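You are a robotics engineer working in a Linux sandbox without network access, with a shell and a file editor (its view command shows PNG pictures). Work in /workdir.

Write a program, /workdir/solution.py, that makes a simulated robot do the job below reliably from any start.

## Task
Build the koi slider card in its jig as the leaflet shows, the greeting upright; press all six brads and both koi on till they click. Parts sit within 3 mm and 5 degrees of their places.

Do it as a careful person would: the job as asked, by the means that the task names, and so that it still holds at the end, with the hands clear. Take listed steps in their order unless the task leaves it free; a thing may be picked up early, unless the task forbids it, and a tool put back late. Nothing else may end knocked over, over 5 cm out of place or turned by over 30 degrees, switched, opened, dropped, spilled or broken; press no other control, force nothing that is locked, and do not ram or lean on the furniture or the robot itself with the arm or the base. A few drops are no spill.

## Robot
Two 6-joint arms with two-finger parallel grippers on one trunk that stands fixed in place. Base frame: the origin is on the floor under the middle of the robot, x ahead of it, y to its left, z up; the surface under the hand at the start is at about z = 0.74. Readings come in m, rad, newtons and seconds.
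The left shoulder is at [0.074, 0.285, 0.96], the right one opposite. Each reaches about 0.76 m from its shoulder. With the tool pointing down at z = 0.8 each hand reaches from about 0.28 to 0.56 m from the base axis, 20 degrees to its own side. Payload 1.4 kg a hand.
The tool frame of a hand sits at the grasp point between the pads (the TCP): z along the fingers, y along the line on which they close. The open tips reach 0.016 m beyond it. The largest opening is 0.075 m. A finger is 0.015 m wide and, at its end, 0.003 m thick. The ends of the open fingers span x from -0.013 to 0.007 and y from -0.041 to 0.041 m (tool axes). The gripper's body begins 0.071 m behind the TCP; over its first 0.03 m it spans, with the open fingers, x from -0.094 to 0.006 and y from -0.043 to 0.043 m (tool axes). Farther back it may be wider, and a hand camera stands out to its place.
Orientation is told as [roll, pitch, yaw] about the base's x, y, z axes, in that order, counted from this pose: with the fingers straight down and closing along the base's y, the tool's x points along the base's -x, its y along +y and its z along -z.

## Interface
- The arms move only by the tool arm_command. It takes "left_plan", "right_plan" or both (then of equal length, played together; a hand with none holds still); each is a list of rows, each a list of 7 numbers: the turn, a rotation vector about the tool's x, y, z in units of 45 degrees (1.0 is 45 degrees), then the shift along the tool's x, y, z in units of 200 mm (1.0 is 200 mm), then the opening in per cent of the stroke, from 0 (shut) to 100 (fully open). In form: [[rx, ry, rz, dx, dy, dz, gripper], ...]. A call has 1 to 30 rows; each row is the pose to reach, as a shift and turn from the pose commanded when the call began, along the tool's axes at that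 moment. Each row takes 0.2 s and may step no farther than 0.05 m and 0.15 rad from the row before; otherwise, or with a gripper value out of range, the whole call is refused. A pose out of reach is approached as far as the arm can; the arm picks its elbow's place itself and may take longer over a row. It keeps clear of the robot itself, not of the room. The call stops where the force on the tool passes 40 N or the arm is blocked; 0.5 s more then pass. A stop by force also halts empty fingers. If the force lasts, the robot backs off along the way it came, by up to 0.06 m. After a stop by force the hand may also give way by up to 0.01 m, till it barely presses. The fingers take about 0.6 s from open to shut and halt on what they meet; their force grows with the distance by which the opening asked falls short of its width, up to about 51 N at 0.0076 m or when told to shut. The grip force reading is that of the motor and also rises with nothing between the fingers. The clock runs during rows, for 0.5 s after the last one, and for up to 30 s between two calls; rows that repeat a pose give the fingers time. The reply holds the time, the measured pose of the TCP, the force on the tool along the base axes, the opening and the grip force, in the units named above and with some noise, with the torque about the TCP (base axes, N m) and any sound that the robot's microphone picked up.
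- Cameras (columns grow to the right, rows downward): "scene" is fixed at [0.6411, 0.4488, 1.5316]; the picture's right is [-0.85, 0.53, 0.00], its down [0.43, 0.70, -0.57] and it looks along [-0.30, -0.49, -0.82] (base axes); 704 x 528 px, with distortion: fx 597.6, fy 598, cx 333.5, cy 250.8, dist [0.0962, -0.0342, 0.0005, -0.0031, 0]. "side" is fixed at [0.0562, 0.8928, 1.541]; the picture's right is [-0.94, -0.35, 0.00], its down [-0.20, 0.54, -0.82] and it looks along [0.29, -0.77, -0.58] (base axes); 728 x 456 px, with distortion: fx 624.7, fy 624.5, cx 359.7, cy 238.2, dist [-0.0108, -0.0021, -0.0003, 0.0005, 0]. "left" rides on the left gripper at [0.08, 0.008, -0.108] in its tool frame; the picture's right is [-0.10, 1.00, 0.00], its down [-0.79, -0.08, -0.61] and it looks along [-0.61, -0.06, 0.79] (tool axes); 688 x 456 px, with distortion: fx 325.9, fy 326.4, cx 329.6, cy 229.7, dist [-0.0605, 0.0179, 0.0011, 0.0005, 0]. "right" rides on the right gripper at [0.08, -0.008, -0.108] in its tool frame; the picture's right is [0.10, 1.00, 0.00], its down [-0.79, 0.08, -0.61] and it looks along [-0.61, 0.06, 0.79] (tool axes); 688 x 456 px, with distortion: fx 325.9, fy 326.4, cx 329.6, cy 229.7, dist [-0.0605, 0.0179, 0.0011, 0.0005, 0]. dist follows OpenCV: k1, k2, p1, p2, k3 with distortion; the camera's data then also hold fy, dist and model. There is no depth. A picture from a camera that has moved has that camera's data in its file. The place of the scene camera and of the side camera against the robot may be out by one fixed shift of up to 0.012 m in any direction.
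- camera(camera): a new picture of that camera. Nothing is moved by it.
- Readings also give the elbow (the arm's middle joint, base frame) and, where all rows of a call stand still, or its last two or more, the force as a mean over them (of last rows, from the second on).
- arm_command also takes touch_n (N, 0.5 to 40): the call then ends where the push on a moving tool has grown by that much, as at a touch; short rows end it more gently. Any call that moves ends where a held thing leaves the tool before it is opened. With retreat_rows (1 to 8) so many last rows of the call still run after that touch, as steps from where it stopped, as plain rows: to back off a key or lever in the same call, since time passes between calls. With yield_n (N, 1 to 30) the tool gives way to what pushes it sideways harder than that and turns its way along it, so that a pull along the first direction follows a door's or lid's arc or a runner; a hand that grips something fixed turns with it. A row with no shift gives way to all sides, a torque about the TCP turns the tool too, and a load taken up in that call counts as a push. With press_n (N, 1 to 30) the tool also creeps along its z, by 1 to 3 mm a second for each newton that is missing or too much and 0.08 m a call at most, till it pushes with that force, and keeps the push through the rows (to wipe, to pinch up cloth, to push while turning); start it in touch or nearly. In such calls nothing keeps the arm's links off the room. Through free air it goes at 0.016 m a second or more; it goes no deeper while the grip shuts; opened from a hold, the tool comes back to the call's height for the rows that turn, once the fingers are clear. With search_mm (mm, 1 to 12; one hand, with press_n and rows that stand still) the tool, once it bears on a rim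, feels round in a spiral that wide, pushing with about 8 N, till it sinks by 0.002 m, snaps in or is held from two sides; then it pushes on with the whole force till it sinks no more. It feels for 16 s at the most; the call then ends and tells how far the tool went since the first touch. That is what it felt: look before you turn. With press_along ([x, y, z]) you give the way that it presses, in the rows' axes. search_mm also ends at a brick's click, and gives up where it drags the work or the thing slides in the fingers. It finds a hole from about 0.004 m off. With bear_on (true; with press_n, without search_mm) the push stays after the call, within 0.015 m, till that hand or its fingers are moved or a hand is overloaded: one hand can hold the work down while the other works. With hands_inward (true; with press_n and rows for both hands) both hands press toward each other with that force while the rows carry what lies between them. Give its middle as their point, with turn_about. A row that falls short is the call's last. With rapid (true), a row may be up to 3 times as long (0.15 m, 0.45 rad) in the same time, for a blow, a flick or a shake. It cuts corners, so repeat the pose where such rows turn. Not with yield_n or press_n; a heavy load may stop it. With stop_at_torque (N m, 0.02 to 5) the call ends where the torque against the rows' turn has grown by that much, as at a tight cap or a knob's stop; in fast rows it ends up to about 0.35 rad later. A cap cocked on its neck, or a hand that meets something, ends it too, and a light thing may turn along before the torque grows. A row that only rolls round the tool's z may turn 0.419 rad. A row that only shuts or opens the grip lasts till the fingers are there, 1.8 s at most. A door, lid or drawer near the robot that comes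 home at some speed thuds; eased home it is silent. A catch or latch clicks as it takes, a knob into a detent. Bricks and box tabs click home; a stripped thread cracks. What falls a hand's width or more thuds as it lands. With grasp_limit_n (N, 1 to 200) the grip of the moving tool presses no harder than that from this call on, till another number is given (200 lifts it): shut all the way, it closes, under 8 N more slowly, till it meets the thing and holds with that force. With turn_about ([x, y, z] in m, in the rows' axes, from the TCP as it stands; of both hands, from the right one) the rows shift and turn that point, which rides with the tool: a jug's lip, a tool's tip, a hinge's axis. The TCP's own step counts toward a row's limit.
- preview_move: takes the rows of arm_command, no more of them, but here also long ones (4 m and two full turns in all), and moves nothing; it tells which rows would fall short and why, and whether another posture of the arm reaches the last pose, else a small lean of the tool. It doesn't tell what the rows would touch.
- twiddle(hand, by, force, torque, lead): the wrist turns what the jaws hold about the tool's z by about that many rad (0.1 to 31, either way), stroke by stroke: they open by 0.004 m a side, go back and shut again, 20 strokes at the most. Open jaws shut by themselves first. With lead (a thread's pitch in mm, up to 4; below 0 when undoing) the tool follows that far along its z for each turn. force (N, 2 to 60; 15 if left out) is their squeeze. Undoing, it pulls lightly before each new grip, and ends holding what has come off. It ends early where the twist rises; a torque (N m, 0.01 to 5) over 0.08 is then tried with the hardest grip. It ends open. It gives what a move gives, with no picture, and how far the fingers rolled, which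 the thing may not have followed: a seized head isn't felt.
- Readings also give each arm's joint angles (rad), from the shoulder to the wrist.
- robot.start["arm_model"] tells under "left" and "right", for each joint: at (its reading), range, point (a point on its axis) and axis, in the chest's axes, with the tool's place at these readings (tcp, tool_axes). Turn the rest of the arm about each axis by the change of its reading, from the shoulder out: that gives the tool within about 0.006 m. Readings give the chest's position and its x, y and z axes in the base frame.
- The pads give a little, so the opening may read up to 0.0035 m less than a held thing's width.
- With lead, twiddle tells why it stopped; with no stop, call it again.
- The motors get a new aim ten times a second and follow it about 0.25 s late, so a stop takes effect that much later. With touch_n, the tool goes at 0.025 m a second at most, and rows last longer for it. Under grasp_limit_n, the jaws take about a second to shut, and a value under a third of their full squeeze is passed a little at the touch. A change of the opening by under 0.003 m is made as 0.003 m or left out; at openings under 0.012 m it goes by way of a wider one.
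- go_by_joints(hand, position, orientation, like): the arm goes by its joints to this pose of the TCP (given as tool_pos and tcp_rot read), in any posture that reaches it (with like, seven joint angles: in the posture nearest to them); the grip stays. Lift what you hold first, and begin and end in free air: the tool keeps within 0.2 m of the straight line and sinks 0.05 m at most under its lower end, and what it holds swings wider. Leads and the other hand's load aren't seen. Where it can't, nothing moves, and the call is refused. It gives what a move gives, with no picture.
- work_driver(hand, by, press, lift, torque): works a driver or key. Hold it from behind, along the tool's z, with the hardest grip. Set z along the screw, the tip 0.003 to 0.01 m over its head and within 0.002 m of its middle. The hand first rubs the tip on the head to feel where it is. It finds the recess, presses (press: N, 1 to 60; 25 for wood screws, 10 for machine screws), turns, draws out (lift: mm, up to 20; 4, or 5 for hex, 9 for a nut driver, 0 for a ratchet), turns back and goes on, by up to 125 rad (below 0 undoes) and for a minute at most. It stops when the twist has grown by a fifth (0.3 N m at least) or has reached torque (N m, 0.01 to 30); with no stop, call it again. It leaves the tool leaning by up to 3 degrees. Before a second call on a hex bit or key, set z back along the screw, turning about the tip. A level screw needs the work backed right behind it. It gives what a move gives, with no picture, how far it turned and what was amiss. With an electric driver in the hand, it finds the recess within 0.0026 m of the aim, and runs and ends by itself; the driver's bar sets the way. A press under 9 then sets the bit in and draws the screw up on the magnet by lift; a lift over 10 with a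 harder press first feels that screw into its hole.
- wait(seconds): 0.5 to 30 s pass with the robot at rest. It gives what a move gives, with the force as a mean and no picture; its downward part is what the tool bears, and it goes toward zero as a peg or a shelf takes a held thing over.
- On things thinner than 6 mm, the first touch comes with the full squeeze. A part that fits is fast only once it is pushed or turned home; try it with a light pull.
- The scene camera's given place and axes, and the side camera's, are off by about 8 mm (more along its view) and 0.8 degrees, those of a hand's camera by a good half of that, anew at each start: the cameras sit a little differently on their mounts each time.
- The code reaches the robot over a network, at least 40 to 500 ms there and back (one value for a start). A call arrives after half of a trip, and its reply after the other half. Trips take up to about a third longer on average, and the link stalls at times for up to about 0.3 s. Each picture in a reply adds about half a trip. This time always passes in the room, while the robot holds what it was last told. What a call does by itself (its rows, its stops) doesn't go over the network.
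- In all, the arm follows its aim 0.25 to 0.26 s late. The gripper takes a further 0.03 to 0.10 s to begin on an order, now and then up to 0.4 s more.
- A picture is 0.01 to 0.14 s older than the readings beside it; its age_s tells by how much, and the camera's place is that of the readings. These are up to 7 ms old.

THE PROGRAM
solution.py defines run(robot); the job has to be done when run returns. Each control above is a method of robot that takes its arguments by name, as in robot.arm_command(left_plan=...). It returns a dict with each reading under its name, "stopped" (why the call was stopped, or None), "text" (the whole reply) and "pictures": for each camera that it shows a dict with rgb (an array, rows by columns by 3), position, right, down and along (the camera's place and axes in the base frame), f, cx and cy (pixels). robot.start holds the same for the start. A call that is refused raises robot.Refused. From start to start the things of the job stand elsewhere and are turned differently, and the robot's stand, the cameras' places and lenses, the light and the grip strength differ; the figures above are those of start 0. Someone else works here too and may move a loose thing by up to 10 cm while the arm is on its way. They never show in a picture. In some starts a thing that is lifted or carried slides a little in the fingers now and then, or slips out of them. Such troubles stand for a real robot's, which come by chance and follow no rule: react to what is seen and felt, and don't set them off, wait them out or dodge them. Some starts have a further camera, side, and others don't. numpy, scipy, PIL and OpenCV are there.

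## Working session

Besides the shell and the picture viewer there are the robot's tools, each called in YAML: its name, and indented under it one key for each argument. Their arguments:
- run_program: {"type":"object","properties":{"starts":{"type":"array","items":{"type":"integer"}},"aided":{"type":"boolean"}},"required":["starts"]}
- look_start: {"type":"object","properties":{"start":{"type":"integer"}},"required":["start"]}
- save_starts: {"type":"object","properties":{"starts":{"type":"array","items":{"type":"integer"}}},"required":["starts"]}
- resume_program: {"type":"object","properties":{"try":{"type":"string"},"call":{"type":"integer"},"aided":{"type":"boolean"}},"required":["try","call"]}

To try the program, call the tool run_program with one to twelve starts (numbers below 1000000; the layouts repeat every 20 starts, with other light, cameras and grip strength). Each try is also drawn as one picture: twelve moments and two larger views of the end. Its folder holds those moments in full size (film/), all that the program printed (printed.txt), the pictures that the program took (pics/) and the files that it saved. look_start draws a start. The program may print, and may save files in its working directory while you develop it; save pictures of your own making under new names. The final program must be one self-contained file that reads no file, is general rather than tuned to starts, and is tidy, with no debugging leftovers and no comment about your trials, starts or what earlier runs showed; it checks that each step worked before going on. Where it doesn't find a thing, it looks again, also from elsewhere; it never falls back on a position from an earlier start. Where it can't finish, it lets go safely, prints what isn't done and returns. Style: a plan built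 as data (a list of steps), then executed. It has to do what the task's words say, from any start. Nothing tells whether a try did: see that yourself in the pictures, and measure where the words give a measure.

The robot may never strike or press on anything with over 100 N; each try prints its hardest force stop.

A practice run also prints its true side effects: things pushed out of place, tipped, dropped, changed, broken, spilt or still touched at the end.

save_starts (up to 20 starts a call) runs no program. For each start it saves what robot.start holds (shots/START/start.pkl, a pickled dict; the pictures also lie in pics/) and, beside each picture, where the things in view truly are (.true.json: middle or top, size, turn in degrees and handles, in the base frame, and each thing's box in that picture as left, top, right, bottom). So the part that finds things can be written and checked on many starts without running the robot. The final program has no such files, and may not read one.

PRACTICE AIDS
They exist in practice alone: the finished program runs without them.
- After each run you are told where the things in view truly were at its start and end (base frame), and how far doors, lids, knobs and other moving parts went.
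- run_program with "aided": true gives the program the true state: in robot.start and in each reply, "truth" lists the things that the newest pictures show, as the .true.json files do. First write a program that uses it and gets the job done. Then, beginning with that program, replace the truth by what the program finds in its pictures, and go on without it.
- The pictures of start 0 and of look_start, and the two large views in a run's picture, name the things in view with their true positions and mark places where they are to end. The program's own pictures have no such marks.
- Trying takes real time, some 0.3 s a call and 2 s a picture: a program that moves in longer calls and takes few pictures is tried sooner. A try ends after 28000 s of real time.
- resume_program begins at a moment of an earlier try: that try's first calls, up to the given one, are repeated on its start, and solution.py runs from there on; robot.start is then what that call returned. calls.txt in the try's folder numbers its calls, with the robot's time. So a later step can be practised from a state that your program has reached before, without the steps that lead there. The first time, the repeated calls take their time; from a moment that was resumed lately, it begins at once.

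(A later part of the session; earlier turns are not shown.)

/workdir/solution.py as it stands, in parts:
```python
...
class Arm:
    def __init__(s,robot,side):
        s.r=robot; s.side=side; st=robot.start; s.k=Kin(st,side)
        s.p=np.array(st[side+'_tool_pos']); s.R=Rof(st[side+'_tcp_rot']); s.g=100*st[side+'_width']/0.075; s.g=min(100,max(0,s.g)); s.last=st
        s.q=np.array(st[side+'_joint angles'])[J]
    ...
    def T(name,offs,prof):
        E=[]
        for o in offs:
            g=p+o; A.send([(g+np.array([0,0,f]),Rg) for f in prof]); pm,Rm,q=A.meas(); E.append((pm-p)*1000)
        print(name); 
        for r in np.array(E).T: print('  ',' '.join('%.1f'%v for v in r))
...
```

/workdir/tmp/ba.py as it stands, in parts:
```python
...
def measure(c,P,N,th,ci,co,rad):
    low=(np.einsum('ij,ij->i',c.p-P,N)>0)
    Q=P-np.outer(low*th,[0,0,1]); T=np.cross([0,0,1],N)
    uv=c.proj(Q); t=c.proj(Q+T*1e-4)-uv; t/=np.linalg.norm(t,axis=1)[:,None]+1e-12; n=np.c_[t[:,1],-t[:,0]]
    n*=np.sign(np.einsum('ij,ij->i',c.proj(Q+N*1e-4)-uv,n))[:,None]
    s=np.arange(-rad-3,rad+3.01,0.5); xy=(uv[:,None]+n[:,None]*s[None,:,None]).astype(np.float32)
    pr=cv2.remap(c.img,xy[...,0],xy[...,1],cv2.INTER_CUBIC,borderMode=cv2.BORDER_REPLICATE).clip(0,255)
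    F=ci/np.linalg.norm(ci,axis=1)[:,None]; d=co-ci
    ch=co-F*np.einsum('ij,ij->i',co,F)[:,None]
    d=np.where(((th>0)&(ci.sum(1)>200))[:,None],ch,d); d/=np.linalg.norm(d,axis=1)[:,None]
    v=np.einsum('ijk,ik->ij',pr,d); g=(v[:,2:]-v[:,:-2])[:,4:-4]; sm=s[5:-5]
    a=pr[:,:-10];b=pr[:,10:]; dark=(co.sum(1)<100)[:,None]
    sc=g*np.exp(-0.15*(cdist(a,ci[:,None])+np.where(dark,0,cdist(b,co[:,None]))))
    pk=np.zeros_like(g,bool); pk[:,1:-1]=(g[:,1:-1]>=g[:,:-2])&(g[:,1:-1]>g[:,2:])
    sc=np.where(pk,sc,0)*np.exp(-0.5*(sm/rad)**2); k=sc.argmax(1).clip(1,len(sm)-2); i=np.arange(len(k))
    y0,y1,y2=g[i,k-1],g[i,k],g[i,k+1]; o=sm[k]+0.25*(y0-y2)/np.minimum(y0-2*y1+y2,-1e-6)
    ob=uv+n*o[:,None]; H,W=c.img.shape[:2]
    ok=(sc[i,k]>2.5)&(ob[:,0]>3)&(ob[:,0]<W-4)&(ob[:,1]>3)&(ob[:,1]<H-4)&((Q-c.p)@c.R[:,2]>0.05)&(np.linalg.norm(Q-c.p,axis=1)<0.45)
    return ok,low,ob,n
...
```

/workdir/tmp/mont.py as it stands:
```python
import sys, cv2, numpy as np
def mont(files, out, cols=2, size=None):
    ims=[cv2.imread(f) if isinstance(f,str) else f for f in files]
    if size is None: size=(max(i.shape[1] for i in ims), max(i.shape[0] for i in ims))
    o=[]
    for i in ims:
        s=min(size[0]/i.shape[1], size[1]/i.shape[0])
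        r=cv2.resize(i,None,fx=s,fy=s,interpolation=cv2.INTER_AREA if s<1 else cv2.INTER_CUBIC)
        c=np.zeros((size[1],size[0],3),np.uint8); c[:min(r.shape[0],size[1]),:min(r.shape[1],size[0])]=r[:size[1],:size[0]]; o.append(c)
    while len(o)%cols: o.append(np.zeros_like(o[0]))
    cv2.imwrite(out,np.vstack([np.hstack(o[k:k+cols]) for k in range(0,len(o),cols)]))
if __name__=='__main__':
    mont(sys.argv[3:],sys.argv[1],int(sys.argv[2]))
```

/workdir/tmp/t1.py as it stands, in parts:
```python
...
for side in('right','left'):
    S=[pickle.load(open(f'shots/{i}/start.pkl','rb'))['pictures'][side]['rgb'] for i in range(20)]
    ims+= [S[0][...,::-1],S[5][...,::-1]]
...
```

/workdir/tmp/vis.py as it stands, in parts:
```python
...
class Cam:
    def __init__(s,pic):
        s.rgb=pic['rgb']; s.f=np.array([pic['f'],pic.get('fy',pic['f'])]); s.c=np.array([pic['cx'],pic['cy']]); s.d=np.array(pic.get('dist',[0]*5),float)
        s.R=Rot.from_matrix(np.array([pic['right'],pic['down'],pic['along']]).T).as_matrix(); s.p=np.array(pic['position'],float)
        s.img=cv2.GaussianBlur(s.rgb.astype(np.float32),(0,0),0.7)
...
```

View /workdir/tmp/m1.png

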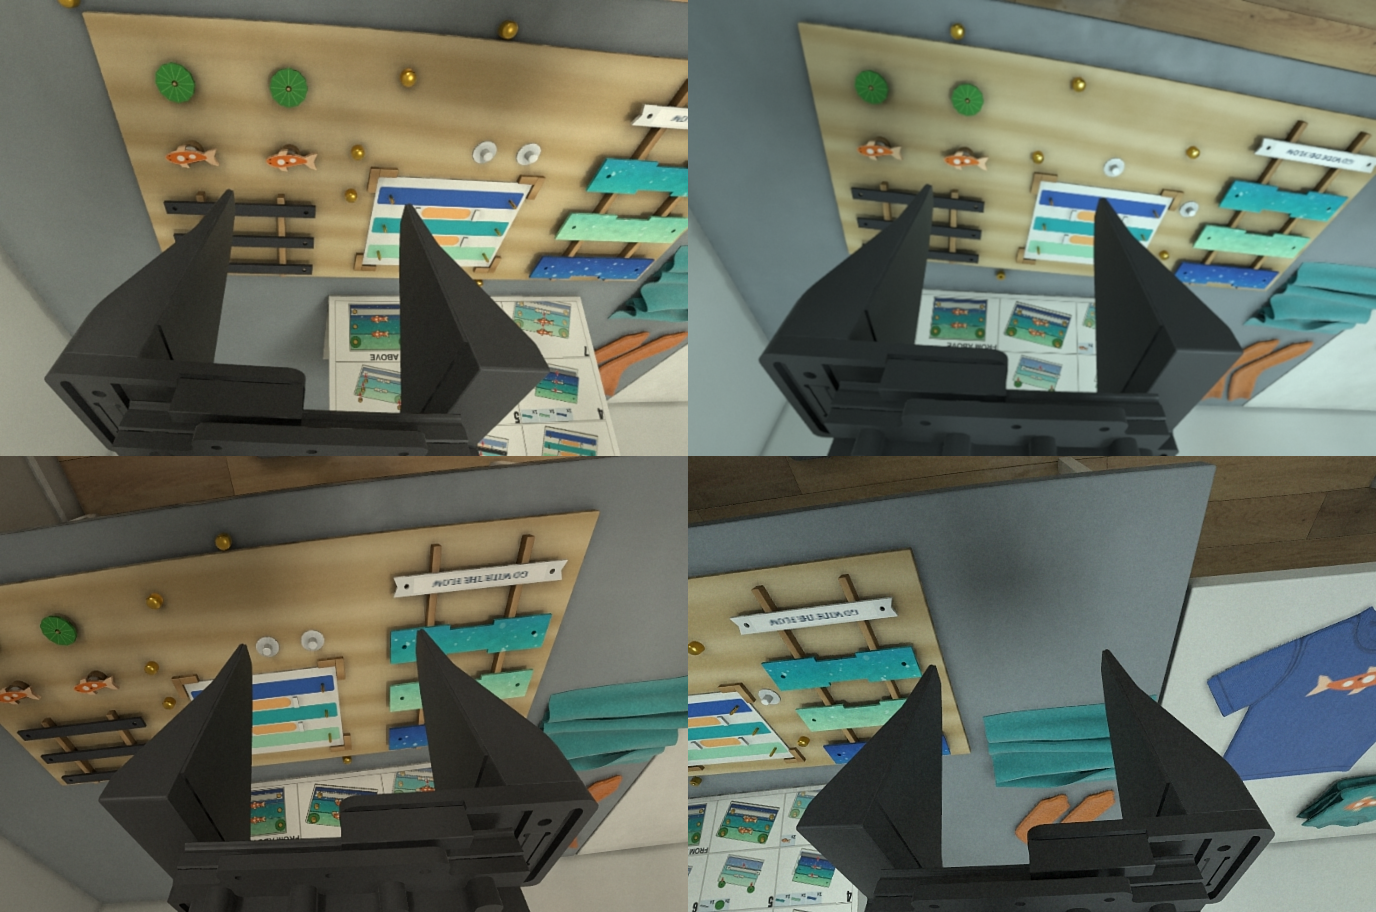

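```bash
mkdir -p /workdir/src; cd /workdir/src; cat > a_geo.py <<'E'
"""Builds the koi slider card in its jig.

Lengths are in mm. The board's frame has its origin on the board under the middle of the card,
x away from the robot, y to its left and z up. Poses are 4 x 4 matrices.
"""
import itertools
from dataclasses import dataclass

import cv2
import numpy as np
from scipy.spatial.transform import Rotation


# ---------------------------------------------------------------- frames

def turn(vector):
    vector = np.asarray(vector, float)
    return Rotation.from_rotvec(vector.reshape(-1, 3)).as_matrix().reshape(vector.shape + (3,))


def frame(place=(0, 0, 0), vector=(0, 0, 0)):
    pose = np.eye(4)
    pose[:3, :3], pose[:3, 3] = turn(vector), place
    return pose


def put(pose, points):
    return np.asarray(points, float) @ pose[:3, :3].T + pose[:3, 3]


def gap(a, b):
    """The shift and turn, along the outer axes, that take the poses a to the poses b."""
    between = b[..., :3, :3] @ np.swapaxes(a[..., :3, :3], -1, -2)
    vector = Rotation.from_matrix(between.reshape(-1, 3, 3)).as_rotvec()
    return np.concatenate([b[..., :3, 3] - a[..., :3, 3], vector.reshape(between.shape[:-1])], -1)


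def moved(pose, step):
    """The pose shifted by step[:3] and, if given, turned about its own origin by step[3:]."""
    new = pose.copy()
    new[:3, 3] += step[:3]
    if len(step) == 6:
        new[:3, :3] = turn(step[3:]) @ pose[:3, :3]
    return new


def raised(pose, height):
    return moved(pose, (0, 0, height))


def spread(*sigmas):
    return np.diag(np.square(np.hstack(sigmas)))


inv, norm = np.linalg.inv, np.linalg.norm

E
cat > b_shapes.py <<'E'

# ---------------------------------------------------------------- shapes
# A shape is a list of convex solids, each a pair of its corners and its colour.

COLOURS = dict(table=(130, 137, 133), wood=(190, 165, 110), white=(226, 231, 214),
               blue=(68, 110, 179), teal=(59, 177, 175), mint=(150, 215, 172),
               amber=(248, 194, 120), black=(46, 49, 47), hole=(30, 30, 25), green=(58, 128, 56),
               orange=(205, 100, 35), peach=(215, 175, 130), gold=(135, 105, 25),
               finger=(52, 53, 49))
TABLE_HEIGHT = 740
BOARD_X, BOARD_Y, BOARD_THICK = (-210, 100), (-360, 345), 9
CARD_TOP, RAIL_TOP, PIN_TOP = 3, 10, 19
ROWS = dict(far=44, middle=0, near=-44)
LANES = dict(far=22, near=-22)
PIN_Y = dict(left=74, right=-74)


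def prism(outline, low, high):
    return np.array([(x, y, z) for z in (low, high) for x, y in outline], float)


def block(xs, ys, low, high):
    return prism(list(itertools.product(xs, ys)), low, high)


def ring(radius, x=0, y=0):
    angle = np.arange(24) * np.pi / 12
    return np.c_[x + radius * np.cos(angle), y + radius * np.sin(angle)]


def lathe(profile, x=0, y=0):
    return np.vstack([np.c_[ring(radius, x, y), np.full(24, z)] for radius, z in profile])


def punched(solids, top):
    return solids + [(lathe([(2.4, top + 0.01)], 0, y), 'hole') for y in PIN_Y.values()]


def band(colour, near, far):
    ends = [(block((-21, 21), (24.5 * s, 89 * s), 0, 3), colour) for s in (-1, 1)]
    return punched(ends + [(block((near, far), (-25, 25), 0, 3), colour)], 3)


def banner():
    halves = [[(0, -83.5), (10 * s, -87), (10 * s, 87), (0, 83.5)] for s in (-1, 1)]
    return punched([(prism(half, 0, 3), 'white') for half in halves], 3)


def koi():
    """Its origin is under the middle of its socket; its head points along -y."""
    def both_sides(half):
        return [(v * s, -u) for u, v in half for s in (-1, 1)]
    body = [(23.6, 0), (19.5, 4.4), (13.5, 6.4), (7.5, 7.1), (0, 6.5), (-8.2, 4.7), (-15.4, 2.6)]
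    solids = [(lathe([(7.5, 0), (7.5, 6)]), 'white'), (prism(both_sides(body), 6, 9), 'orange')]
    for s in (-1, 1):
        tail = [(0, 15), (2.6 * s, 15.4), (7 * s, 21), (8.9 * s, 28.3), (0, 25.1)]
        fin = [(6 * s, 0), (11.8 * s, -1.2), (10.9 * s, -8.5), (6 * s, -11)]
        solids += [(prism(tail, 6, 8.9), 'peach'), (prism(fin, 6, 8.9), 'peach')]
    return solids


def card():
    top = CARD_TOP
    solids = [(block((-69, 69), (-92, 92), 0, top), 'white')]
    for x, colour in zip(ROWS.values(), ('mint', 'teal', 'blue')):
        solids.append((block((x - 12, x + 12), (-88, 88), top, top + 0.01), colour))
    for x in LANES.values():
        solids.append((prism(np.vstack([ring(8, x, 23), ring(8, x, -23)]), top, top + 0.01), 'amber'))
    return solids


def jig():
    """The board with all that is fixed on it."""
    solids = [(block(BOARD_X, BOARD_Y, -BOARD_THICK, 0), 'wood')] + card()
    for s, t in itertools.product((-1, 1), repeat=2):
        solids += [(block((50 * s, 79 * s), (92.5 * t, 101 * t), 0, 7), 'wood'),
                   (block((69.5 * s, 79 * s), (71 * t, 101 * t), 0, 7), 'wood'),
                   (block((14 * s, 30 * s), (34.5 * t, 41 * t), CARD_TOP, 6.9), 'white')]
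    for xs, y in (((-41, 89), -290), ((-41, 89), -200), ((-195, 90), 200), ((-195, 90), 290)):
        solids.append((block(xs, (y - 4, y + 4), 0, RAIL_TOP), 'wood'))
    for x, y in itertools.product((-90, -160), (-190, -290)):
        solids.append((lathe([(11, 0), (11, 8)], x, y), 'wood'))
    for x, y in itertools.product(ROWS.values(), PIN_Y.values()):
        for low, high in ((CARD_TOP, 6.9), (6.9, 9.9), (9.9, 12.9)):
            solids.append((lathe([(2, low), (2, high)], x, y), 'gold'))
        solids.append((lathe([(2, 12.9), (2, 16), (0.6, PIN_TOP)], x, y), 'gold'))
    return solids


SHAPES = {
    'strip': punched([(block((-8, 8), (-85, 85), 0, 4), 'black')], 4),
    'mint band': band('mint', -15.3, 21),
    'teal band': band('teal', -15.3, 15.3),
    'blue band': band('blue', -21, 15.3),
    'banner': banner(),
    'lily pad': [(lathe([(16.8, 0), (16.8, 3)]), 'green'), (lathe([(2.5, 3.01)]), 'hole')],
    'slider': [(lathe([(13, 0), (13, 3)]), 'white'), (lathe([(5, 3), (5, 6.9)]), 'white'),
               (lathe([(5, 6.9), (5, 13)]), 'white')],
    'brad': [(lathe([(7, 0), (7, 6), (6, 8.5), (3.5, 10.4), (1, 11)]), 'gold')],
    'koi': koi(),
}

# Cuts through one finger in the tool's frame: z, x of the camera's side, x of the flank, thickness.
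FINGER = np.array([(16, 5, -3, 2), (13, 7, -6, 3.5), (0, 7, -17, 5.5), (-12, 7.5, -27, 7.5),
                   (-50, 10, -66, 22), (-66, 12, -93, 22)], float)


def fingers(opening):
    cuts = [[(x, y, z) for x in (near, far) for y in (opening / 2, opening / 2 + thick)]
            for z, near, far, thick in FINGER]
    return [(np.array(a + b) * (1, s, 1), 'finger') for a, b in zip(cuts, cuts[1:]) for s in (-1, 1)]


@dataclass(eq=False)
class Thing:
    kind: str
    solids: list
    pose: np.ndarray

    def corners(self):
        return put(self.pose, np.vstack([corners for corners, _ in self.solids]))

E
cat > c_view.py <<'E'

# ---------------------------------------------------------------- pictures

def colour_gap(a, b):
    """How far apart two colours are, squared; brightness counts for less than hue."""
    d = np.log(a + 12) - np.log(b + 12)
    mean = d.mean(-1)
    return ((d - mean[..., None]) ** 2).sum(-1) / 0.16 ** 2 + (mean / 0.5) ** 2


@dataclass
class Fit:
    pose: np.ndarray
    information: np.ndarray
    seen: int
    support: float


class View:
    """A picture, freed of distortion, with its camera's pose in the board's frame."""
    MARGIN, NEAR = 20, 15

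    def __init__(self, picture):
        self.focal = np.array([picture['f'], picture.get('fy', picture['f'])])
        self.centre = np.array([picture['cx'], picture['cy']]) + self.MARGIN
        lens = np.diag([*self.focal, 1.0])
        ideal = lens.copy()
        lens[:2, 2], ideal[:2, 2] = self.centre - self.MARGIN, self.centre
        rows, columns = picture['rgb'].shape[:2]
        u, v = cv2.initUndistortRectifyMap(
            lens, np.array(picture.get('dist', [0] * 5), float), None, ideal,
            (columns + 2 * self.MARGIN, rows + 2 * self.MARGIN), cv2.CV_32FC1)
        smooth = cv2.GaussianBlur(picture['rgb'].astype(np.float32), (0, 0), 0.7)
        self.image = cv2.remap(smooth, u, v, cv2.INTER_CUBIC, borderMode=cv2.BORDER_REPLICATE).clip(0)
        self.hidden = (u < 1) | (v < 1) | (u > columns - 2) | (v > rows - 2)
        self.pose = frame(np.array(picture['position']) * 1000, Rotation.from_matrix(
            np.array([picture['right'], picture['down'], picture['along']]).T).as_rotvec())

    def pixels(self, local):
        return local[..., :2] / np.maximum(local[..., 2:], 1) * self.focal + self.centre

    def project(self, points):
        return self.pixels(put(inv(self.pose), points))

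    def sample(self, layer, pixels, mode=cv2.INTER_NEAREST):
        pixels = pixels.astype(np.float32)
        return cv2.remap(layer, pixels[..., 0], pixels[..., 1], mode, borderMode=cv2.BORDER_REPLICATE)

    def outline(self, local):
        """The corners on the outline of a convex solid, all in the camera's frame."""
        front = local[:, 2] > self.NEAR
        if not front.any():
            return local[:0]
        if not front.all():
            a, b = local[front][:, None], local[~front][None]
            cut = a + (b - a) * (a[..., 2:] - self.NEAR) / (a[..., 2:] - b[..., 2:])
            local = np.vstack([local[front], cut.reshape(-1, 3)])
        return local[cv2.convexHull(self.pixels(local).astype(np.float32), returnPoints=False)[:, 0]]

    def draw(self, things):
        """The number of the solid that each pixel should show, and these solids, lowest first."""
        solids = [(put(thing.pose, corners), colour, thing)
                  for thing in things for corners, colour in thing.solids]
        solids.sort(key=lambda solid: solid[0][:, 2].max())
        numbers, drawn, to_camera = np.zeros(self.hidden.shape, np.uint8), [], inv(self.pose)
        for corners, colour, thing in solids:
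            outline = self.outline(put(to_camera, corners))
            if len(outline) > 2:
                drawn.append((outline, colour, thing))
                cv2.fillConvexPoly(numbers, (self.pixels(outline) * 16).astype(np.int32), len(drawn), shift=4)
        colours = np.array([COLOURS['table']] + [COLOURS[solid[1]] for solid in drawn], np.float32)
        return numbers, drawn, colours

    def hide(self, thing):
        self.hidden |= cv2.dilate(self.draw([thing])[0], np.ones((5, 5))) > 0

    def balance(self, things):
        """Scales the colours so that the board has its known colour."""
        numbers, _, colours = self.draw(things)
        wood = (colours == COLOURS['wood']).all(1)[numbers] & ~self.hidden
        if wood.sum() > 3000:
            self.image *= np.float32(COLOURS['wood']) / np.median(self.image[wood], 0)

    def edges(self, things, wanted):
        """Points on the visible outlines of the wanted things, their normals and both colours."""
        numbers, drawn, colours = self.draw(things)
        points, normals, own = [np.zeros((0, 3))], [np.zeros((0, 2))], []
        for number, (a, _, thing) in enumerate(drawn, 1):
            if thing in wanted:
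                b = np.roll(a, -1, 0)
                length = norm(b - a, axis=1)
                ends, step = np.cumsum(length), np.clip(length.sum() / 60, 1, 5)
                at = np.arange(step / 2, ends[-1], step)
                k = np.searchsorted(ends, at)
                points.append(b[k] - (b - a)[k] * ((ends[k] - at) / length[k])[:, None])
                along = (self.pixels(b) - self.pixels(a))[k]
                normals.append(along[:, ::-1] * (1, -1) / norm(along, axis=1)[:, None])
                own += [number] * len(k)
        points, normals, own = np.vstack(points), np.vstack(normals), np.array(own, int)
        if not len(own):
            return points, normals, points, points
        probes = self.pixels(points)[:, None] + normals[:, None] * np.array([-3, -1.5, 2, 3.5])[:, None]
        there = self.sample(numbers, probes)
        inner, outer = colours[own], colours[there[:, 3]]
        keep = ((there[:, 0] == own) & (there[:, 1] == own) & (there[:, 2] == there[:, 3])
                & (there[:, 3] < own) & (colour_gap(inner, outer) > 1.5) & (norm(points, axis=1) < 520)
                & ~self.sample(self.hidden.view(np.uint8), probes).any(1))
        return put(self.pose, points[keep]), normals[keep], inner[keep], outer[keep]

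    def seek(self, pixels, normals, inner, outer, reach):
        """How far along its normal each edge lies in the picture; nan where there is none."""
        along = np.arange(-reach - 3, reach + 3.01, 0.5)
        profile = self.sample(self.image, pixels[:, None] + normals[:, None] * along[:, None],
                              cv2.INTER_CUBIC).clip(0)
        unit = inner / norm(inner, axis=1)[:, None]
        hue = outer - unit * (outer * unit).sum(1)[:, None]
        by_hue = (norm(hue, axis=1) > 25) & (np.minimum(inner.sum(1), outer.sum(1)) > 200)
        way = np.where(by_hue[:, None], hue, outer - inner)
        level = np.einsum('ijk,ik->ij', profile, way / norm(way, axis=1)[:, None])
        slope, along = (level[:, 2:] - level[:, :-2])[:, 4:-4], along[5:-5]
        unknown = (outer == COLOURS['table']).all(1)[:, None]
        unlike = (colour_gap(profile[:, :-10], inner[:, None])
                  + colour_gap(profile[:, 10:], outer[:, None]) * ~unknown)
        score = slope * np.exp(-0.15 * unlike - 0.5 * (along / reach) ** 2)
        peak = (slope[:, 1:-1] >= slope[:, :-2]) & (slope[:, 1:-1] > slope[:, 2:])
        k, i = (score[:, 1:-1] * peak).argmax(1) + 1, np.arange(len(pixels))
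        before, at, after = slope[i, k - 1], slope[i, k], slope[i, k + 1]
        offset = along[k] + 0.25 * (before - after) / np.minimum(before - 2 * at + after, -1e-6)
        return np.where(peak[i, k - 1] & (score[i, k] > 2), offset, np.nan)

    def fit(self, things, wanted, mover, doubt, reaches, prior=None):
        """Moves the mover (a thing or this view) till the wanted things' edges match the picture."""
        prior = mover.pose if prior is None else prior
        weight, sign = inv(doubt), -1 if mover is self else 1
        fit = Fit(mover.pose, np.zeros((6, 6)), 0, 0.0)
        for reach in reaches:
            points, normals, inner, outer = self.edges(things, wanted)
            if len(points) < 6:
                return Fit(mover.pose, np.zeros((6, 6)), len(points), 0.0)
            pixels = self.project(points)
            offset = self.seek(pixels, normals, inner, outer, reach)
            found = ~np.isnan(offset)
            normals, goal = normals[found], (pixels + normals * offset[:, None])[found]
            own = put(inv(mover.pose), points[found])
            for scale in np.geomspace(reach / 2, max(reach / 6, 0.5), 5):
                where = points[found] if mover is self else put(mover.pose, own)
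                local = put(inv(self.pose), where)
                error = ((self.pixels(local) - goal) * normals).sum(1)
                flat = normals * self.focal / local[:, 2:]
                slope = np.c_[flat, -(flat * local[:, :2]).sum(1) / local[:, 2]] @ self.pose[:3, :3].T
                slope = sign * np.c_[slope, np.cross(where - mover.pose[:3, 3], slope)]
                weighted = slope.T / (1 + (error / scale) ** 2) / (2 * scale) ** 2
                information = weighted @ slope
                step = np.linalg.solve(information + weight, weight @ gap(mover.pose, prior) - weighted @ error)
                mover.pose = moved(mover.pose, step)
            fit = Fit(mover.pose, information, len(points), (np.abs(error) < 1.2).sum() / len(points))
        return fit

E
cat > build.py <<'E'
import sys,glob
def core(): return ''.join(open(f).read() for f in sorted(glob.glob('/workdir/src/[a-w]_*.py')))
if __name__=='__main__':
    s=core(); open('/workdir/tmp/core.py','w').write(s)
    for f in sys.argv[1:]: s+='\n\n'+open(f).read()
    open('/workdir/solution.py','w').write(s)
E
python3 build.py; cd ../tmp; cat > fing.py <<'E'
import core as C, pickle
from core import *
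from mont import mont
np.set_printoptions(precision=2,suppress=True,linewidth=170)
V=[]
for side in('right','left'):
    for i in range(20):
        st=pickle.load(open(f'shots/{i}/start.pkl','rb')); v=View(st['pictures'][side])
        tool=np.eye(4); tool[:3,:3]=Rotation.from_euler('xyz',st[side+'_tcp_rot']).as_matrix()@np.diag([-1,1,-1]); tool[:3,3]=np.array(st[side+'_tool_pos'])*1000
        F=frame(vector=(0,np.pi,0)); v.pose=F@inv(tool)@v.pose; v.nom=v.pose.copy(); v.w=st[side+'_width']*1000; v.side=side; V.append(v)
D=spread([4]*3,[0.008]*3)
for it in range(8):
    res=[]
    for v in V:
        h=Thing('hand',fingers(75),F)
        if it<2: v.pose=v.nom.copy()
        f=v.fit([h],[h],v,D,(25,15,8,4,3) if it<2 else (4,3),prior=v.nom); res.append(np.r_[gap(v.nom,v.pose)*[1,1,1,1e3,1e3,1e3],f.seen,f.support])
    res=np.array(res); print(it,res[:20].mean(0),res[20:].mean(0),res.std(0))
    # joint step on the finger's cuts
    P0=C.FINGER.copy(); n=P0.size; H=np.eye(n)/np.tile([3,0.7,3,3],len(P0))**2; b=np.zeros(n)
    for v in V:
        h=Thing('hand',fingers(75),F); pts,nr,ci,co=v.edges([h],[h]); px=v.project(pts); o=v.seek(px,nr,ci,co,4); ok=~np.isnan(o); goal=(px+nr*o[:,None])[ok]
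        def r(P,x=np.zeros(6)):
            C.FINGER=P; keep=v.pose; v.pose=moved(keep,x); hs=[v.pixels(v.outline(put(inv(v.pose)@F,c))).astype(np.float32) for c,_ in fingers(75)]; v.pose=keep
            return np.array([max(cv2.pointPolygonTest(hh,(float(g[0]),float(g[1])),True) for hh in hs) for g in goal[::2]])
        r0=r(P0); A=np.array([(r(P0+0.05*e.reshape(P0.shape))-r0)/0.05 for e in np.eye(n)]).T; sc=np.array([.05]*3+[3e-4]*3); B=np.array([(r(P0,e*sc)-r0)/s for e,s in zip(np.eye(6),sc)]).T
        C.FINGER=P0
        w=1/(1+(r0/0.7)**2); Hb=inv(B.T@(B*w[:,None])+inv(D)); Cc=A.T@(B*w[:,None]); gb=B.T@(w*r0)+inv(D)@gap(v.nom,v.pose)
        H+=A.T@(A*w[:,None])-Cc@Hb@Cc.T; b+=A.T@(w*r0)-Cc@Hb@gb
    C.FINGER=P0-np.linalg.solve(H,b).reshape(P0.shape)
print(C.FINGER); print(res[:,-1])
ims=[]
for v in (V[0],V[25]):
    h=Thing('hand',fingers(75),F); v.fit([h],[h],v,D,(4,3),prior=v.nom); im=cv2.resize(v.image.clip(0,255).astype(np.uint8)[...,::-1],None,fx=2,fy=2,interpolation=cv2.INTER_CUBIC)
    for p in v.project(v.edges([h],[h])[0]): cv2.circle(im,tuple(((p*2+0.5)).round().astype(int)),1,(0,0,255),-1)
    ims.append(im[340:900,80:1300])
mont(ims,'m1.png',1)
E
time python3 fing.py
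```

```text
0 [ -1.31  -0.26  -1.67   3.28  -5.79  -2.06 174.05   0.49] [ -1.34   1.5   -2.03  -1.32  -8.04   0.67 173.2    0.52] [2.98 2.64 1.92 4.2  4.45 2.69 3.6  0.08]
1 [ -0.75  -0.29  -0.42   2.92  -2.85  -1.04 172.95   0.53] [ -0.77   1.5   -0.99   0.09  -5.42  -1.   170.15   0.56] [2.9  2.6  2.11 4.27 5.62 2.81 3.69 0.08]
2 [ -0.32  -0.14   0.04   2.02  -1.21  -1.27 173.65   0.54] [ -0.36   1.36  -0.51   1.02  -3.79  -0.86 173.05   0.58] [2.88 2.58 2.21 3.83 5.81 3.14 3.8  0.09]
3 [ -0.15  -0.11   0.23   1.7   -0.09  -1.11 170.8    0.55] [ -0.23   1.34  -0.35   1.12  -3.11  -0.97 168.3    0.58] [2.91 2.56 2.25 3.88 5.93 3.5  4.   0.09]
4 [ -0.14  -0.09   0.39   1.85   0.6   -1.35 175.25   0.56] [ -0.19   1.31  -0.2    1.5   -2.22  -1.03 171.25   0.58] [2.91 2.5  2.35 4.13 5.64 3.28 5.2  0.1 ]
5 [ -0.13  -0.07   0.38   2.07   1.17  -1.63 178.4    0.57] [ -0.25   1.32  -0.17   1.15  -2.27  -0.99 174.6    0.61] [2.97 2.51 2.42 4.77 5.52 2.88 4.98 0.1 ]
6 [ -0.08   0.03   0.32   1.85   1.46  -2.18 180.45   0.56] [ -0.21   1.29  -0.15   1.01  -1.7   -0.78 178.3    0.63] [2.97 2.51 2.53 4.98 5.36 3.06 4.7  0.11]
7 [ -0.    -0.13   0.29   2.52   2.1   -1.29 179.15   0.56] [ -0.15   1.35  -0.05   0.51  -1.01  -0.94 179.6    0.64] [2.93 2.6  2.55 4.82 5.41 3.09 4.7  0.1 ]
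[[ 12.94   6.49  -4.67   2.01]
 [ 10.88   8.3   -5.82   2.14]
 [ -2.13   8.01 -17.86   4.72]
 [-14.06   8.22 -24.39   6.7 ]
 [-51.93   9.26 -62.61  21.31]
 [-64.16   6.93 -98.96  25.81]]
[0.65 0.44 0.49 0.5  0.48 0.45 0.71 0.44 0.68 0.68 0.75 0.43 0.46 0.68 0.51 0.44 0.7  0.68 0.45 0.53 0.45 0.7  0.66 0.69 0.7  0.69 0.5  0.66 0.56 0.72 0.65 0.71 0.68
 0.61 0.56 0.68 0.68 0.67 0.54 0.68]
real	0m21.572s
user	0m21.474s
sys	0m0.376s
```

View /workdir/tmp/m1.png

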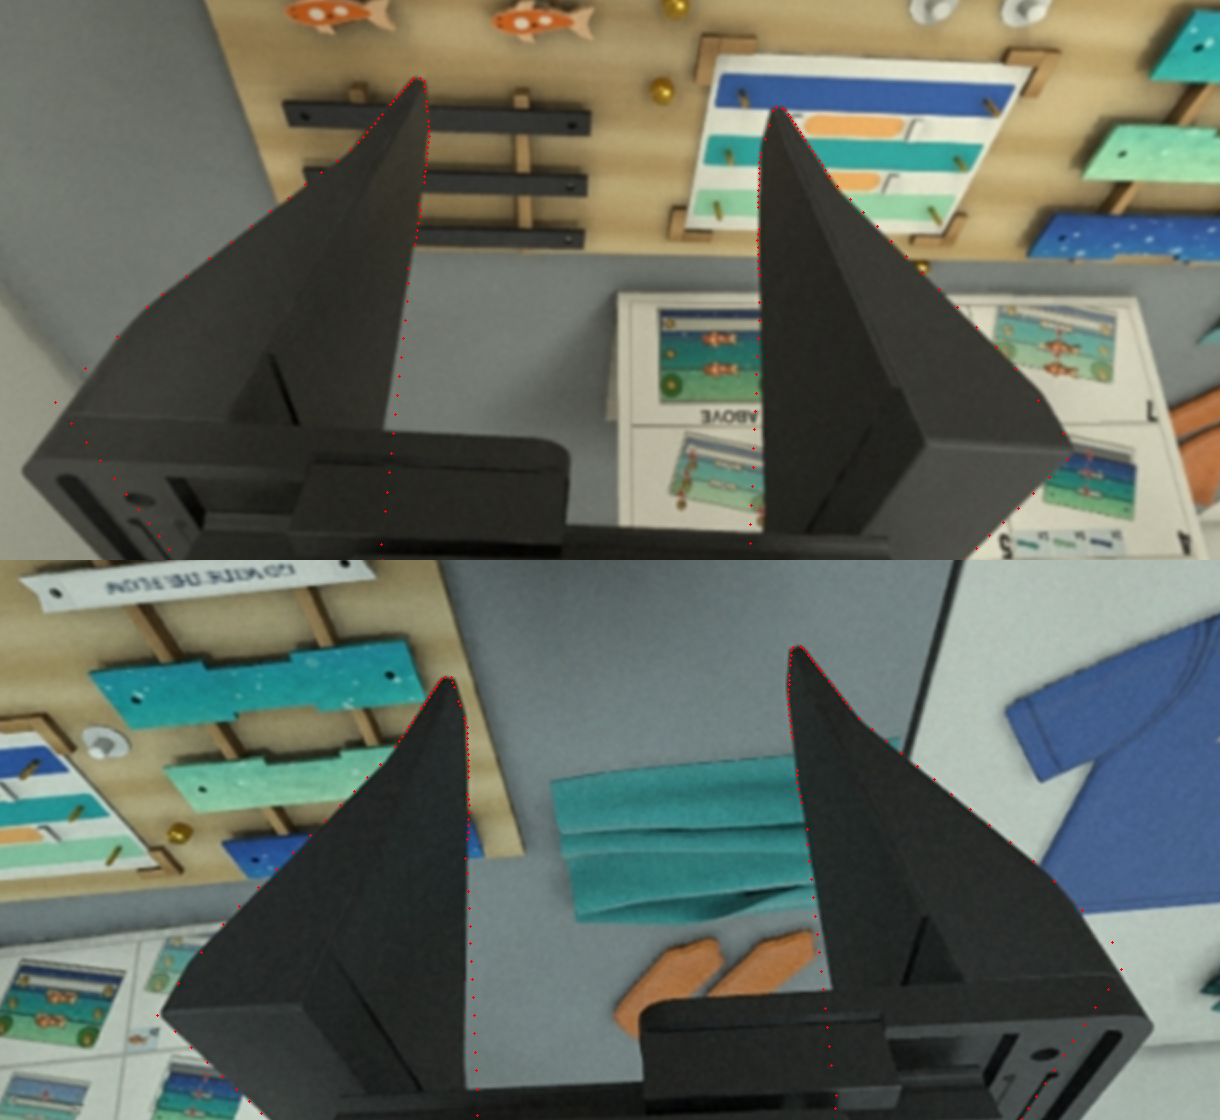

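```bash
cd /workdir/src; grep -h -i -m3 "short" ../runs/*/printed.txt ../runs/*/calls.txt | cut -c1-400 | head -5; cat > d_arm.py <<'E'

# ---------------------------------------------------------------- arms

DOWN = np.diag([-1.0, 1.0, -1.0, 1.0])
STROKE = 75


class Trouble(Exception):
    """A step did not go as planned."""


def tool_pose(place, yaw=0.0, lean=0.0, roll=0.0):
    """Fingers down; lean turns about their closing line (camera down if above 0), roll across it."""
    return frame(place, (0, 0, yaw)) @ frame(vector=(roll, 0, 0)) @ frame(vector=(0, -lean, 0)) @ DOWN


class Arm:
    """One arm: learns from its camera where its tool truly is, and moves the tool there."""
    # How far the arm may differ from its model: joint zeros, sag under load, stand, tool mount.
    FAULTS = np.r_[[0.03] * 6, [0.01] * 6, 25, 25, 8, 0.03, 0.03, 0.05, [2] * 3, [0.01] * 3]
    SCATTER = spread([0.4] * 3, [0.0018] * 3)
    LINK_WEIGHTS = np.array([0, 12, 10, 4.5, 4, 7]) / 1000

    def __init__(self, robot, side):
        self.robot, self.side, self.reply = robot, side, robot.start
        model = robot.start['arm_model'][side]
        chest = frame(np.array(robot.start['chest position']) * 1000,
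                      Rotation.from_matrix(np.array(robot.start['chest axes']).T).as_rotvec())
        self.joints = [i for i, (low, high) in enumerate(model['range']) if high > low]
        self.zero, self.limits, axes, points = (
            np.array(model[key])[self.joints] for key in ('at', 'range', 'axis', 'point'))
        self.limits = self.limits + (0.06, -0.06)
        self.limits[2, 0] = 0.42
        self.axes = axes / norm(axes, axis=1)[:, None] @ chest[:3, :3].T
        self.points = put(chest, points * 1000)
        self.tool_at_zero = chest @ frame(np.array(model['tcp']) * 1000,
                                          Rotation.from_matrix(np.array(model['tool_axes']).T).as_rotvec())
        self.stand, self.local = np.eye(4), np.eye(4)
        self.faults, self.fault_doubt, self.records = np.zeros(24), np.eye(24), []
        self.eye = inv(self.reading) @ View(robot.start['pictures'][side]).pose
        self.command, self.trim, self.opening = self.reading, np.zeros(6), self.width

    # Readings

    @property
    def reading(self):
        return frame(np.array(self.reply[self.side + '_tool_pos']) * 1000,
                     Rotation.from_euler('xyz', self.reply[self.side + '_tcp_rot']).as_rotvec()) @ DOWN

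    @property
    def width(self):
        return self.reply[self.side + '_width'] * 1000

    @property
    def angles(self):
        rough = np.array(self.reply[self.side + '_joint angles'])[self.joints]
        return self.solve(self.reading[None], rough, self.nominal)[0][0]

    @property
    def tool(self):
        return self.true(self.angles[None])[0][0]

    def hand(self):
        return Thing('hand', fingers(self.width) + GRIPPER, self.tool)

    # Kinematics, each for a batch of postures

    def nominal(self, angles):
        """The tool's pose and the joints' axes and points, as the robot reckons them."""
        pose, axes, points = np.eye(4), [], []
        for axis, point, angle in zip(self.axes, self.points, (angles - self.zero).T):
            link = np.tile(np.eye(4), (len(angles), 1, 1))
            link[:, :3, :3] = turn(angle[:, None] * axis)
            link[:, :3, 3] = point - link[:, :3, :3] @ point
            pose = pose @ link
            axes.append(pose[:, :3, :3] @ axis)
            points.append(pose[:, :3, :3] @ point + pose[:, :3, 3])
        return pose @ self.tool_at_zero, np.stack(axes, 1), np.stack(points, 1)

    def modelled(self, angles, faults):
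        """The same in the board's frame, for an arm with these faults."""
        zeros, sag, stand, mount = (faults * self.FAULTS).reshape(4, 6)
        tool, axes, points = self.nominal(angles)
        middles = (points + np.concatenate([points[:, 1:], tool[:, None, :3, 3]], 1)) / 2
        levers = np.cross(middles[:, None] - points[:, :, None], (0, 0, -1))
        loads = np.einsum('njkc,njc,jk->nj', levers, axes, np.triu(np.ones((6, 6))) * self.LINK_WEIGHTS)
        tool, axes, points = self.nominal(angles + zeros + sag * loads)
        stand = frame(stand[:3], stand[3:]) @ self.stand
        return stand @ tool @ frame(mount[:3], mount[3:]), axes @ stand[:3, :3].T, put(stand, points)

    def true(self, angles):
        tool, axes, points = self.modelled(angles, self.faults)
        return self.local @ tool, axes, points

    def solve(self, goals, start, model):
        """The joint angles for these tool poses, and which of the poses they reach."""
        angles, scale = np.broadcast_to(start, (len(goals), 6)), np.array([1, 1, 1, 200, 200, 200])
        for _ in range(30):
            tool, axes, points = model(angles)
            error = gap(tool, goals) * scale
            if np.abs(error).max() < 0.01:
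                break
            slope = np.concatenate([np.cross(axes, tool[:, None, :3, 3] - points), axes], 2) * scale
            step = np.linalg.solve(slope @ slope.transpose(0, 2, 1) + 10 * np.eye(6), slope @ error[..., None])[..., 0]
            step /= np.maximum(1, np.abs(step).max(1, keepdims=True) / 0.3)
            angles = np.clip(angles + step, *self.limits.T)
        return angles, norm(error, axis=1) < 0.1

    def postures(self, goals):
        """Elbow-up joint angles for true tool poses, and which of the poses are in reach."""
        goals = np.asarray(goals)
        local = inv(self.stand) @ goals
        away = local[:, :3, 3] - self.points[0]
        bearing = np.arctan2(away[:, 1], away[:, 0])
        roll = (bearing - np.arctan2(local[:, 0, 1] * -1, local[:, 1, 1]) + np.pi) % (2 * np.pi) - np.pi
        start = np.tile([0, 0.7, 1.3, 0.9, np.pi / 2, 0], (len(goals), 1))
        start[:, [0, 5]] = np.c_[bearing, np.clip(roll, -2, 2)] * np.sign(self.axes[0, 2])
        return self.solve(goals, start, self.true)

    # Learning from pictures

    def camera_slopes(self, angles):
        cameras = self.modelled(angles, self.faults)[0] @ self.eye
        slopes = [gap(cameras, self.modelled(angles, self.faults + nudge)[0] @ self.eye) / 1e-3
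                  for nudge in np.eye(24) * 1e-3]
        return cameras, np.stack(slopes, 2)

    def camera_doubt(self):
        slope = self.camera_slopes(self.angles[None])[1][0]
        return slope @ self.fault_doubt @ slope.T + self.SCATTER

    def learn(self, fit):
        """Refits the arm's faults to all camera poses found so far, the given one included."""
        weight = fit.information @ inv(np.eye(6) + self.SCATTER @ fit.information)
        self.records.append((self.angles, fit.pose, weight))
        angles, found, weights = map(np.array, zip(*self.records))
        for _ in range(3 if len(self.records) < 8 else 1):
            cameras, slopes = self.camera_slopes(angles)
            errors = gap(cameras, found)
            misfit = np.einsum('ni,nij,nj->n', errors, weights, errors)
            trust = np.where(np.arange(len(errors)) < len(errors) - 1, 1 / (1 + misfit / 30), 1)
            weighted = slopes.transpose(0, 2, 1) @ weights * trust[:, None, None]
            self.fault_doubt = inv((weighted @ slopes).sum(0) + np.eye(24))
            self.faults = self.faults + self.fault_doubt @ (np.einsum('nij,nj->i', weighted, errors) - self.faults)
        self.local = fit.pose @ inv(self.modelled(angles[-1:], self.faults)[0][0] @ self.eye)

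    def picture(self):
        return View(self.robot.camera(camera=self.side)['pictures'][self.side])

    # Moving

    def play(self, poses, **options):
        """Sends nominal tool poses as rows; a call that is cut short is trouble."""
        for first in range(0, len(poses), 30):
            steps = gap(np.eye(4), inv(self.command) @ np.array(poses[first:first + 30]))
            rows = [[*(step[3:] / (np.pi / 4)), *(step[:3] / 200), 100 * min(self.opening / STROKE, 1)]
                    for step in steps]
            self.reply = self.robot.arm_command(**{self.side + '_plan': np.array(rows).tolist()}, **options)
            self.command = poses[first:first + 30][-1]
            if self.reply['stopped'] or 'fell short' in self.reply['text']:
                self.command, self.trim = self.reading, np.zeros(6)
                raise Trouble(f"the {self.side} arm was stopped ({self.reply['stopped'] or 'out of reach'})")

    def aim(self, goals, start):
        angles, reached = self.solve(np.array(goals), start, self.true)
        if not reached.all():
            raise Trouble(f'out of the {self.side} arm\'s reach')
        return [moved(pose, self.trim) for pose in self.nominal(angles)[0]]

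    def move(self, goal, pace=15, **options):
        """Takes the tool straight to a true pose, by pace mm a row."""
        end = self.aim([goal], self.angles)[0]
        step = gap(self.command, end)
        count = int(max(norm(step[:3]) / pace, norm(step[3:]) / 0.12)) + 1
        self.play([moved(self.command, step * (i + 1) / count) for i in range(count)], **options)

    def travel(self, goal):
        """Takes the tool to a true pose by way of the joints, no lower than the straight way."""
        self.local = np.eye(4)
        (last,), reached = self.postures([goal])
        if not reached.all():
            raise Trouble(f'out of the {self.side} arm\'s reach')
        first = self.angles
        share = np.linspace(0, 1, 81)
        angles = first + share[:, None] * (last - first)
        poses = self.true(angles)[0]
        poses[:, 2, 3] = np.interp(share, (0, 1), poses[[0, -1], 2, 3])
        poses = self.nominal(self.solve(poses, angles, self.true)[0])[0]
        poses = [moved(pose, (1 - part) * gap(poses[0], self.command) + part * self.trim)
                 for pose, part in zip(poses, share)]
        rows = [poses[0]]
        for pose, after in zip(poses[1:], poses[2:]):
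            step = gap(rows[-1], after)
            if norm(step[:3]) > 35 or norm(step[3:]) > 0.13:
                rows.append(pose)
        self.play(rows[1:] + poses[-1:])

    def miss(self, goal):
        return gap(self.tool, goal)

    def correct(self, miss):
        self.trim = self.trim + (miss.reshape(2, 3) @ self.stand[:3, :3]).ravel()

    def settle(self, goal, within, tries=5):
        """Corrects the tool's lag till it rests within so many mm of a true pose."""
        for _ in range(tries):
            miss = self.miss(goal)
            if norm(miss[:3]) < within and norm(miss[3:]) < within / 60:
                break
            self.correct(0.8 * miss)
            self.move(goal)

    def grip(self, opening, **options):
        self.opening = opening
        self.play([self.command], **options)

E
python3 - <<'E'
s=open('/workdir/src/b_shapes.py').read()
a=s.index("# Cuts through one finger"); b=s.index("@dataclass(eq=False)")
s=s[:a]+'''# Cuts through a finger in the tool's frame: z; x of the camera's side and of the flank;
# y of the outer face and of the flank's inner edge, both counted from the pad.
FINGER = np.array([(16, 5, -3, 2, 0), (13, 7, -6, 3.5, 0), (0, 7, -17, 5.5, 0), (-12, 7.5, -27, 7.5, 0.5),
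                   (-30, 9, -42, 14, 1), (-50, 10, -66, 22, 2)], float)
GRIPPER = [(block((-94, 12), (-66, 66), -100, -50), 'finger')]


def fingers(opening):
    cuts = [[(near, 0, z), (near, outer, z), (flank, max(outer, inner), z), (flank, inner, z)]
            for z, near, flank, outer, inner in FINGER]
    return [((np.array(a + b) + (0, opening / 2, 0)) * (1, s, 1), 'finger')
            for a, b in zip(cuts, cuts[1:]) for s in (-1, 1)]


'''+s[b:]
open('/workdir/src/b_shapes.py','w').write(s)
E
cat > /workdir/tmp/x_fing.py <<'E'
import pickle
def run(robot):
    log=[]
    for side,s in(('left',1),('right',-1)):
        A=Arm(robot,side); A.stand=frame((0,0,-740)); A.travel(tool_pose((330,s*330,170),0.0))
        for w in (75,45,20,0):
            A.grip(w); pic=robot.camera(camera=side)['pictures'][side]; log.append((side,A.width,A.reading,pic))
        print(A.reply['text'])
    A.play([moved(A.command,(40*i,0,0)) for i in range(1,12)]) if robot.start['time']<0 else None
    try: A.play([moved(A.command,(40*i,0,0)) for i in range(1,12)])
    except Trouble as e: print(e)
    print(A.reply['text'])
    pickle.dump(log,open('log.pkl','wb'))
E
python3 build.py ../tmp/x_fing.py
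```

```text
{'stopped': None, 'text': "right hand would fall short: row 1 (row 1: the arm can't take that pose from this posture; short by 0.149 m and 0.0 rad; no clear posture reaches the last pose from here)", 'right hand would fall short': "row 1 (row 1: the arm can't take that pose from this posture; short by 0.149 m and 0.0 rad; no clear posture reaches the last pose from here)", 'truth': [{'name': 'blac
```

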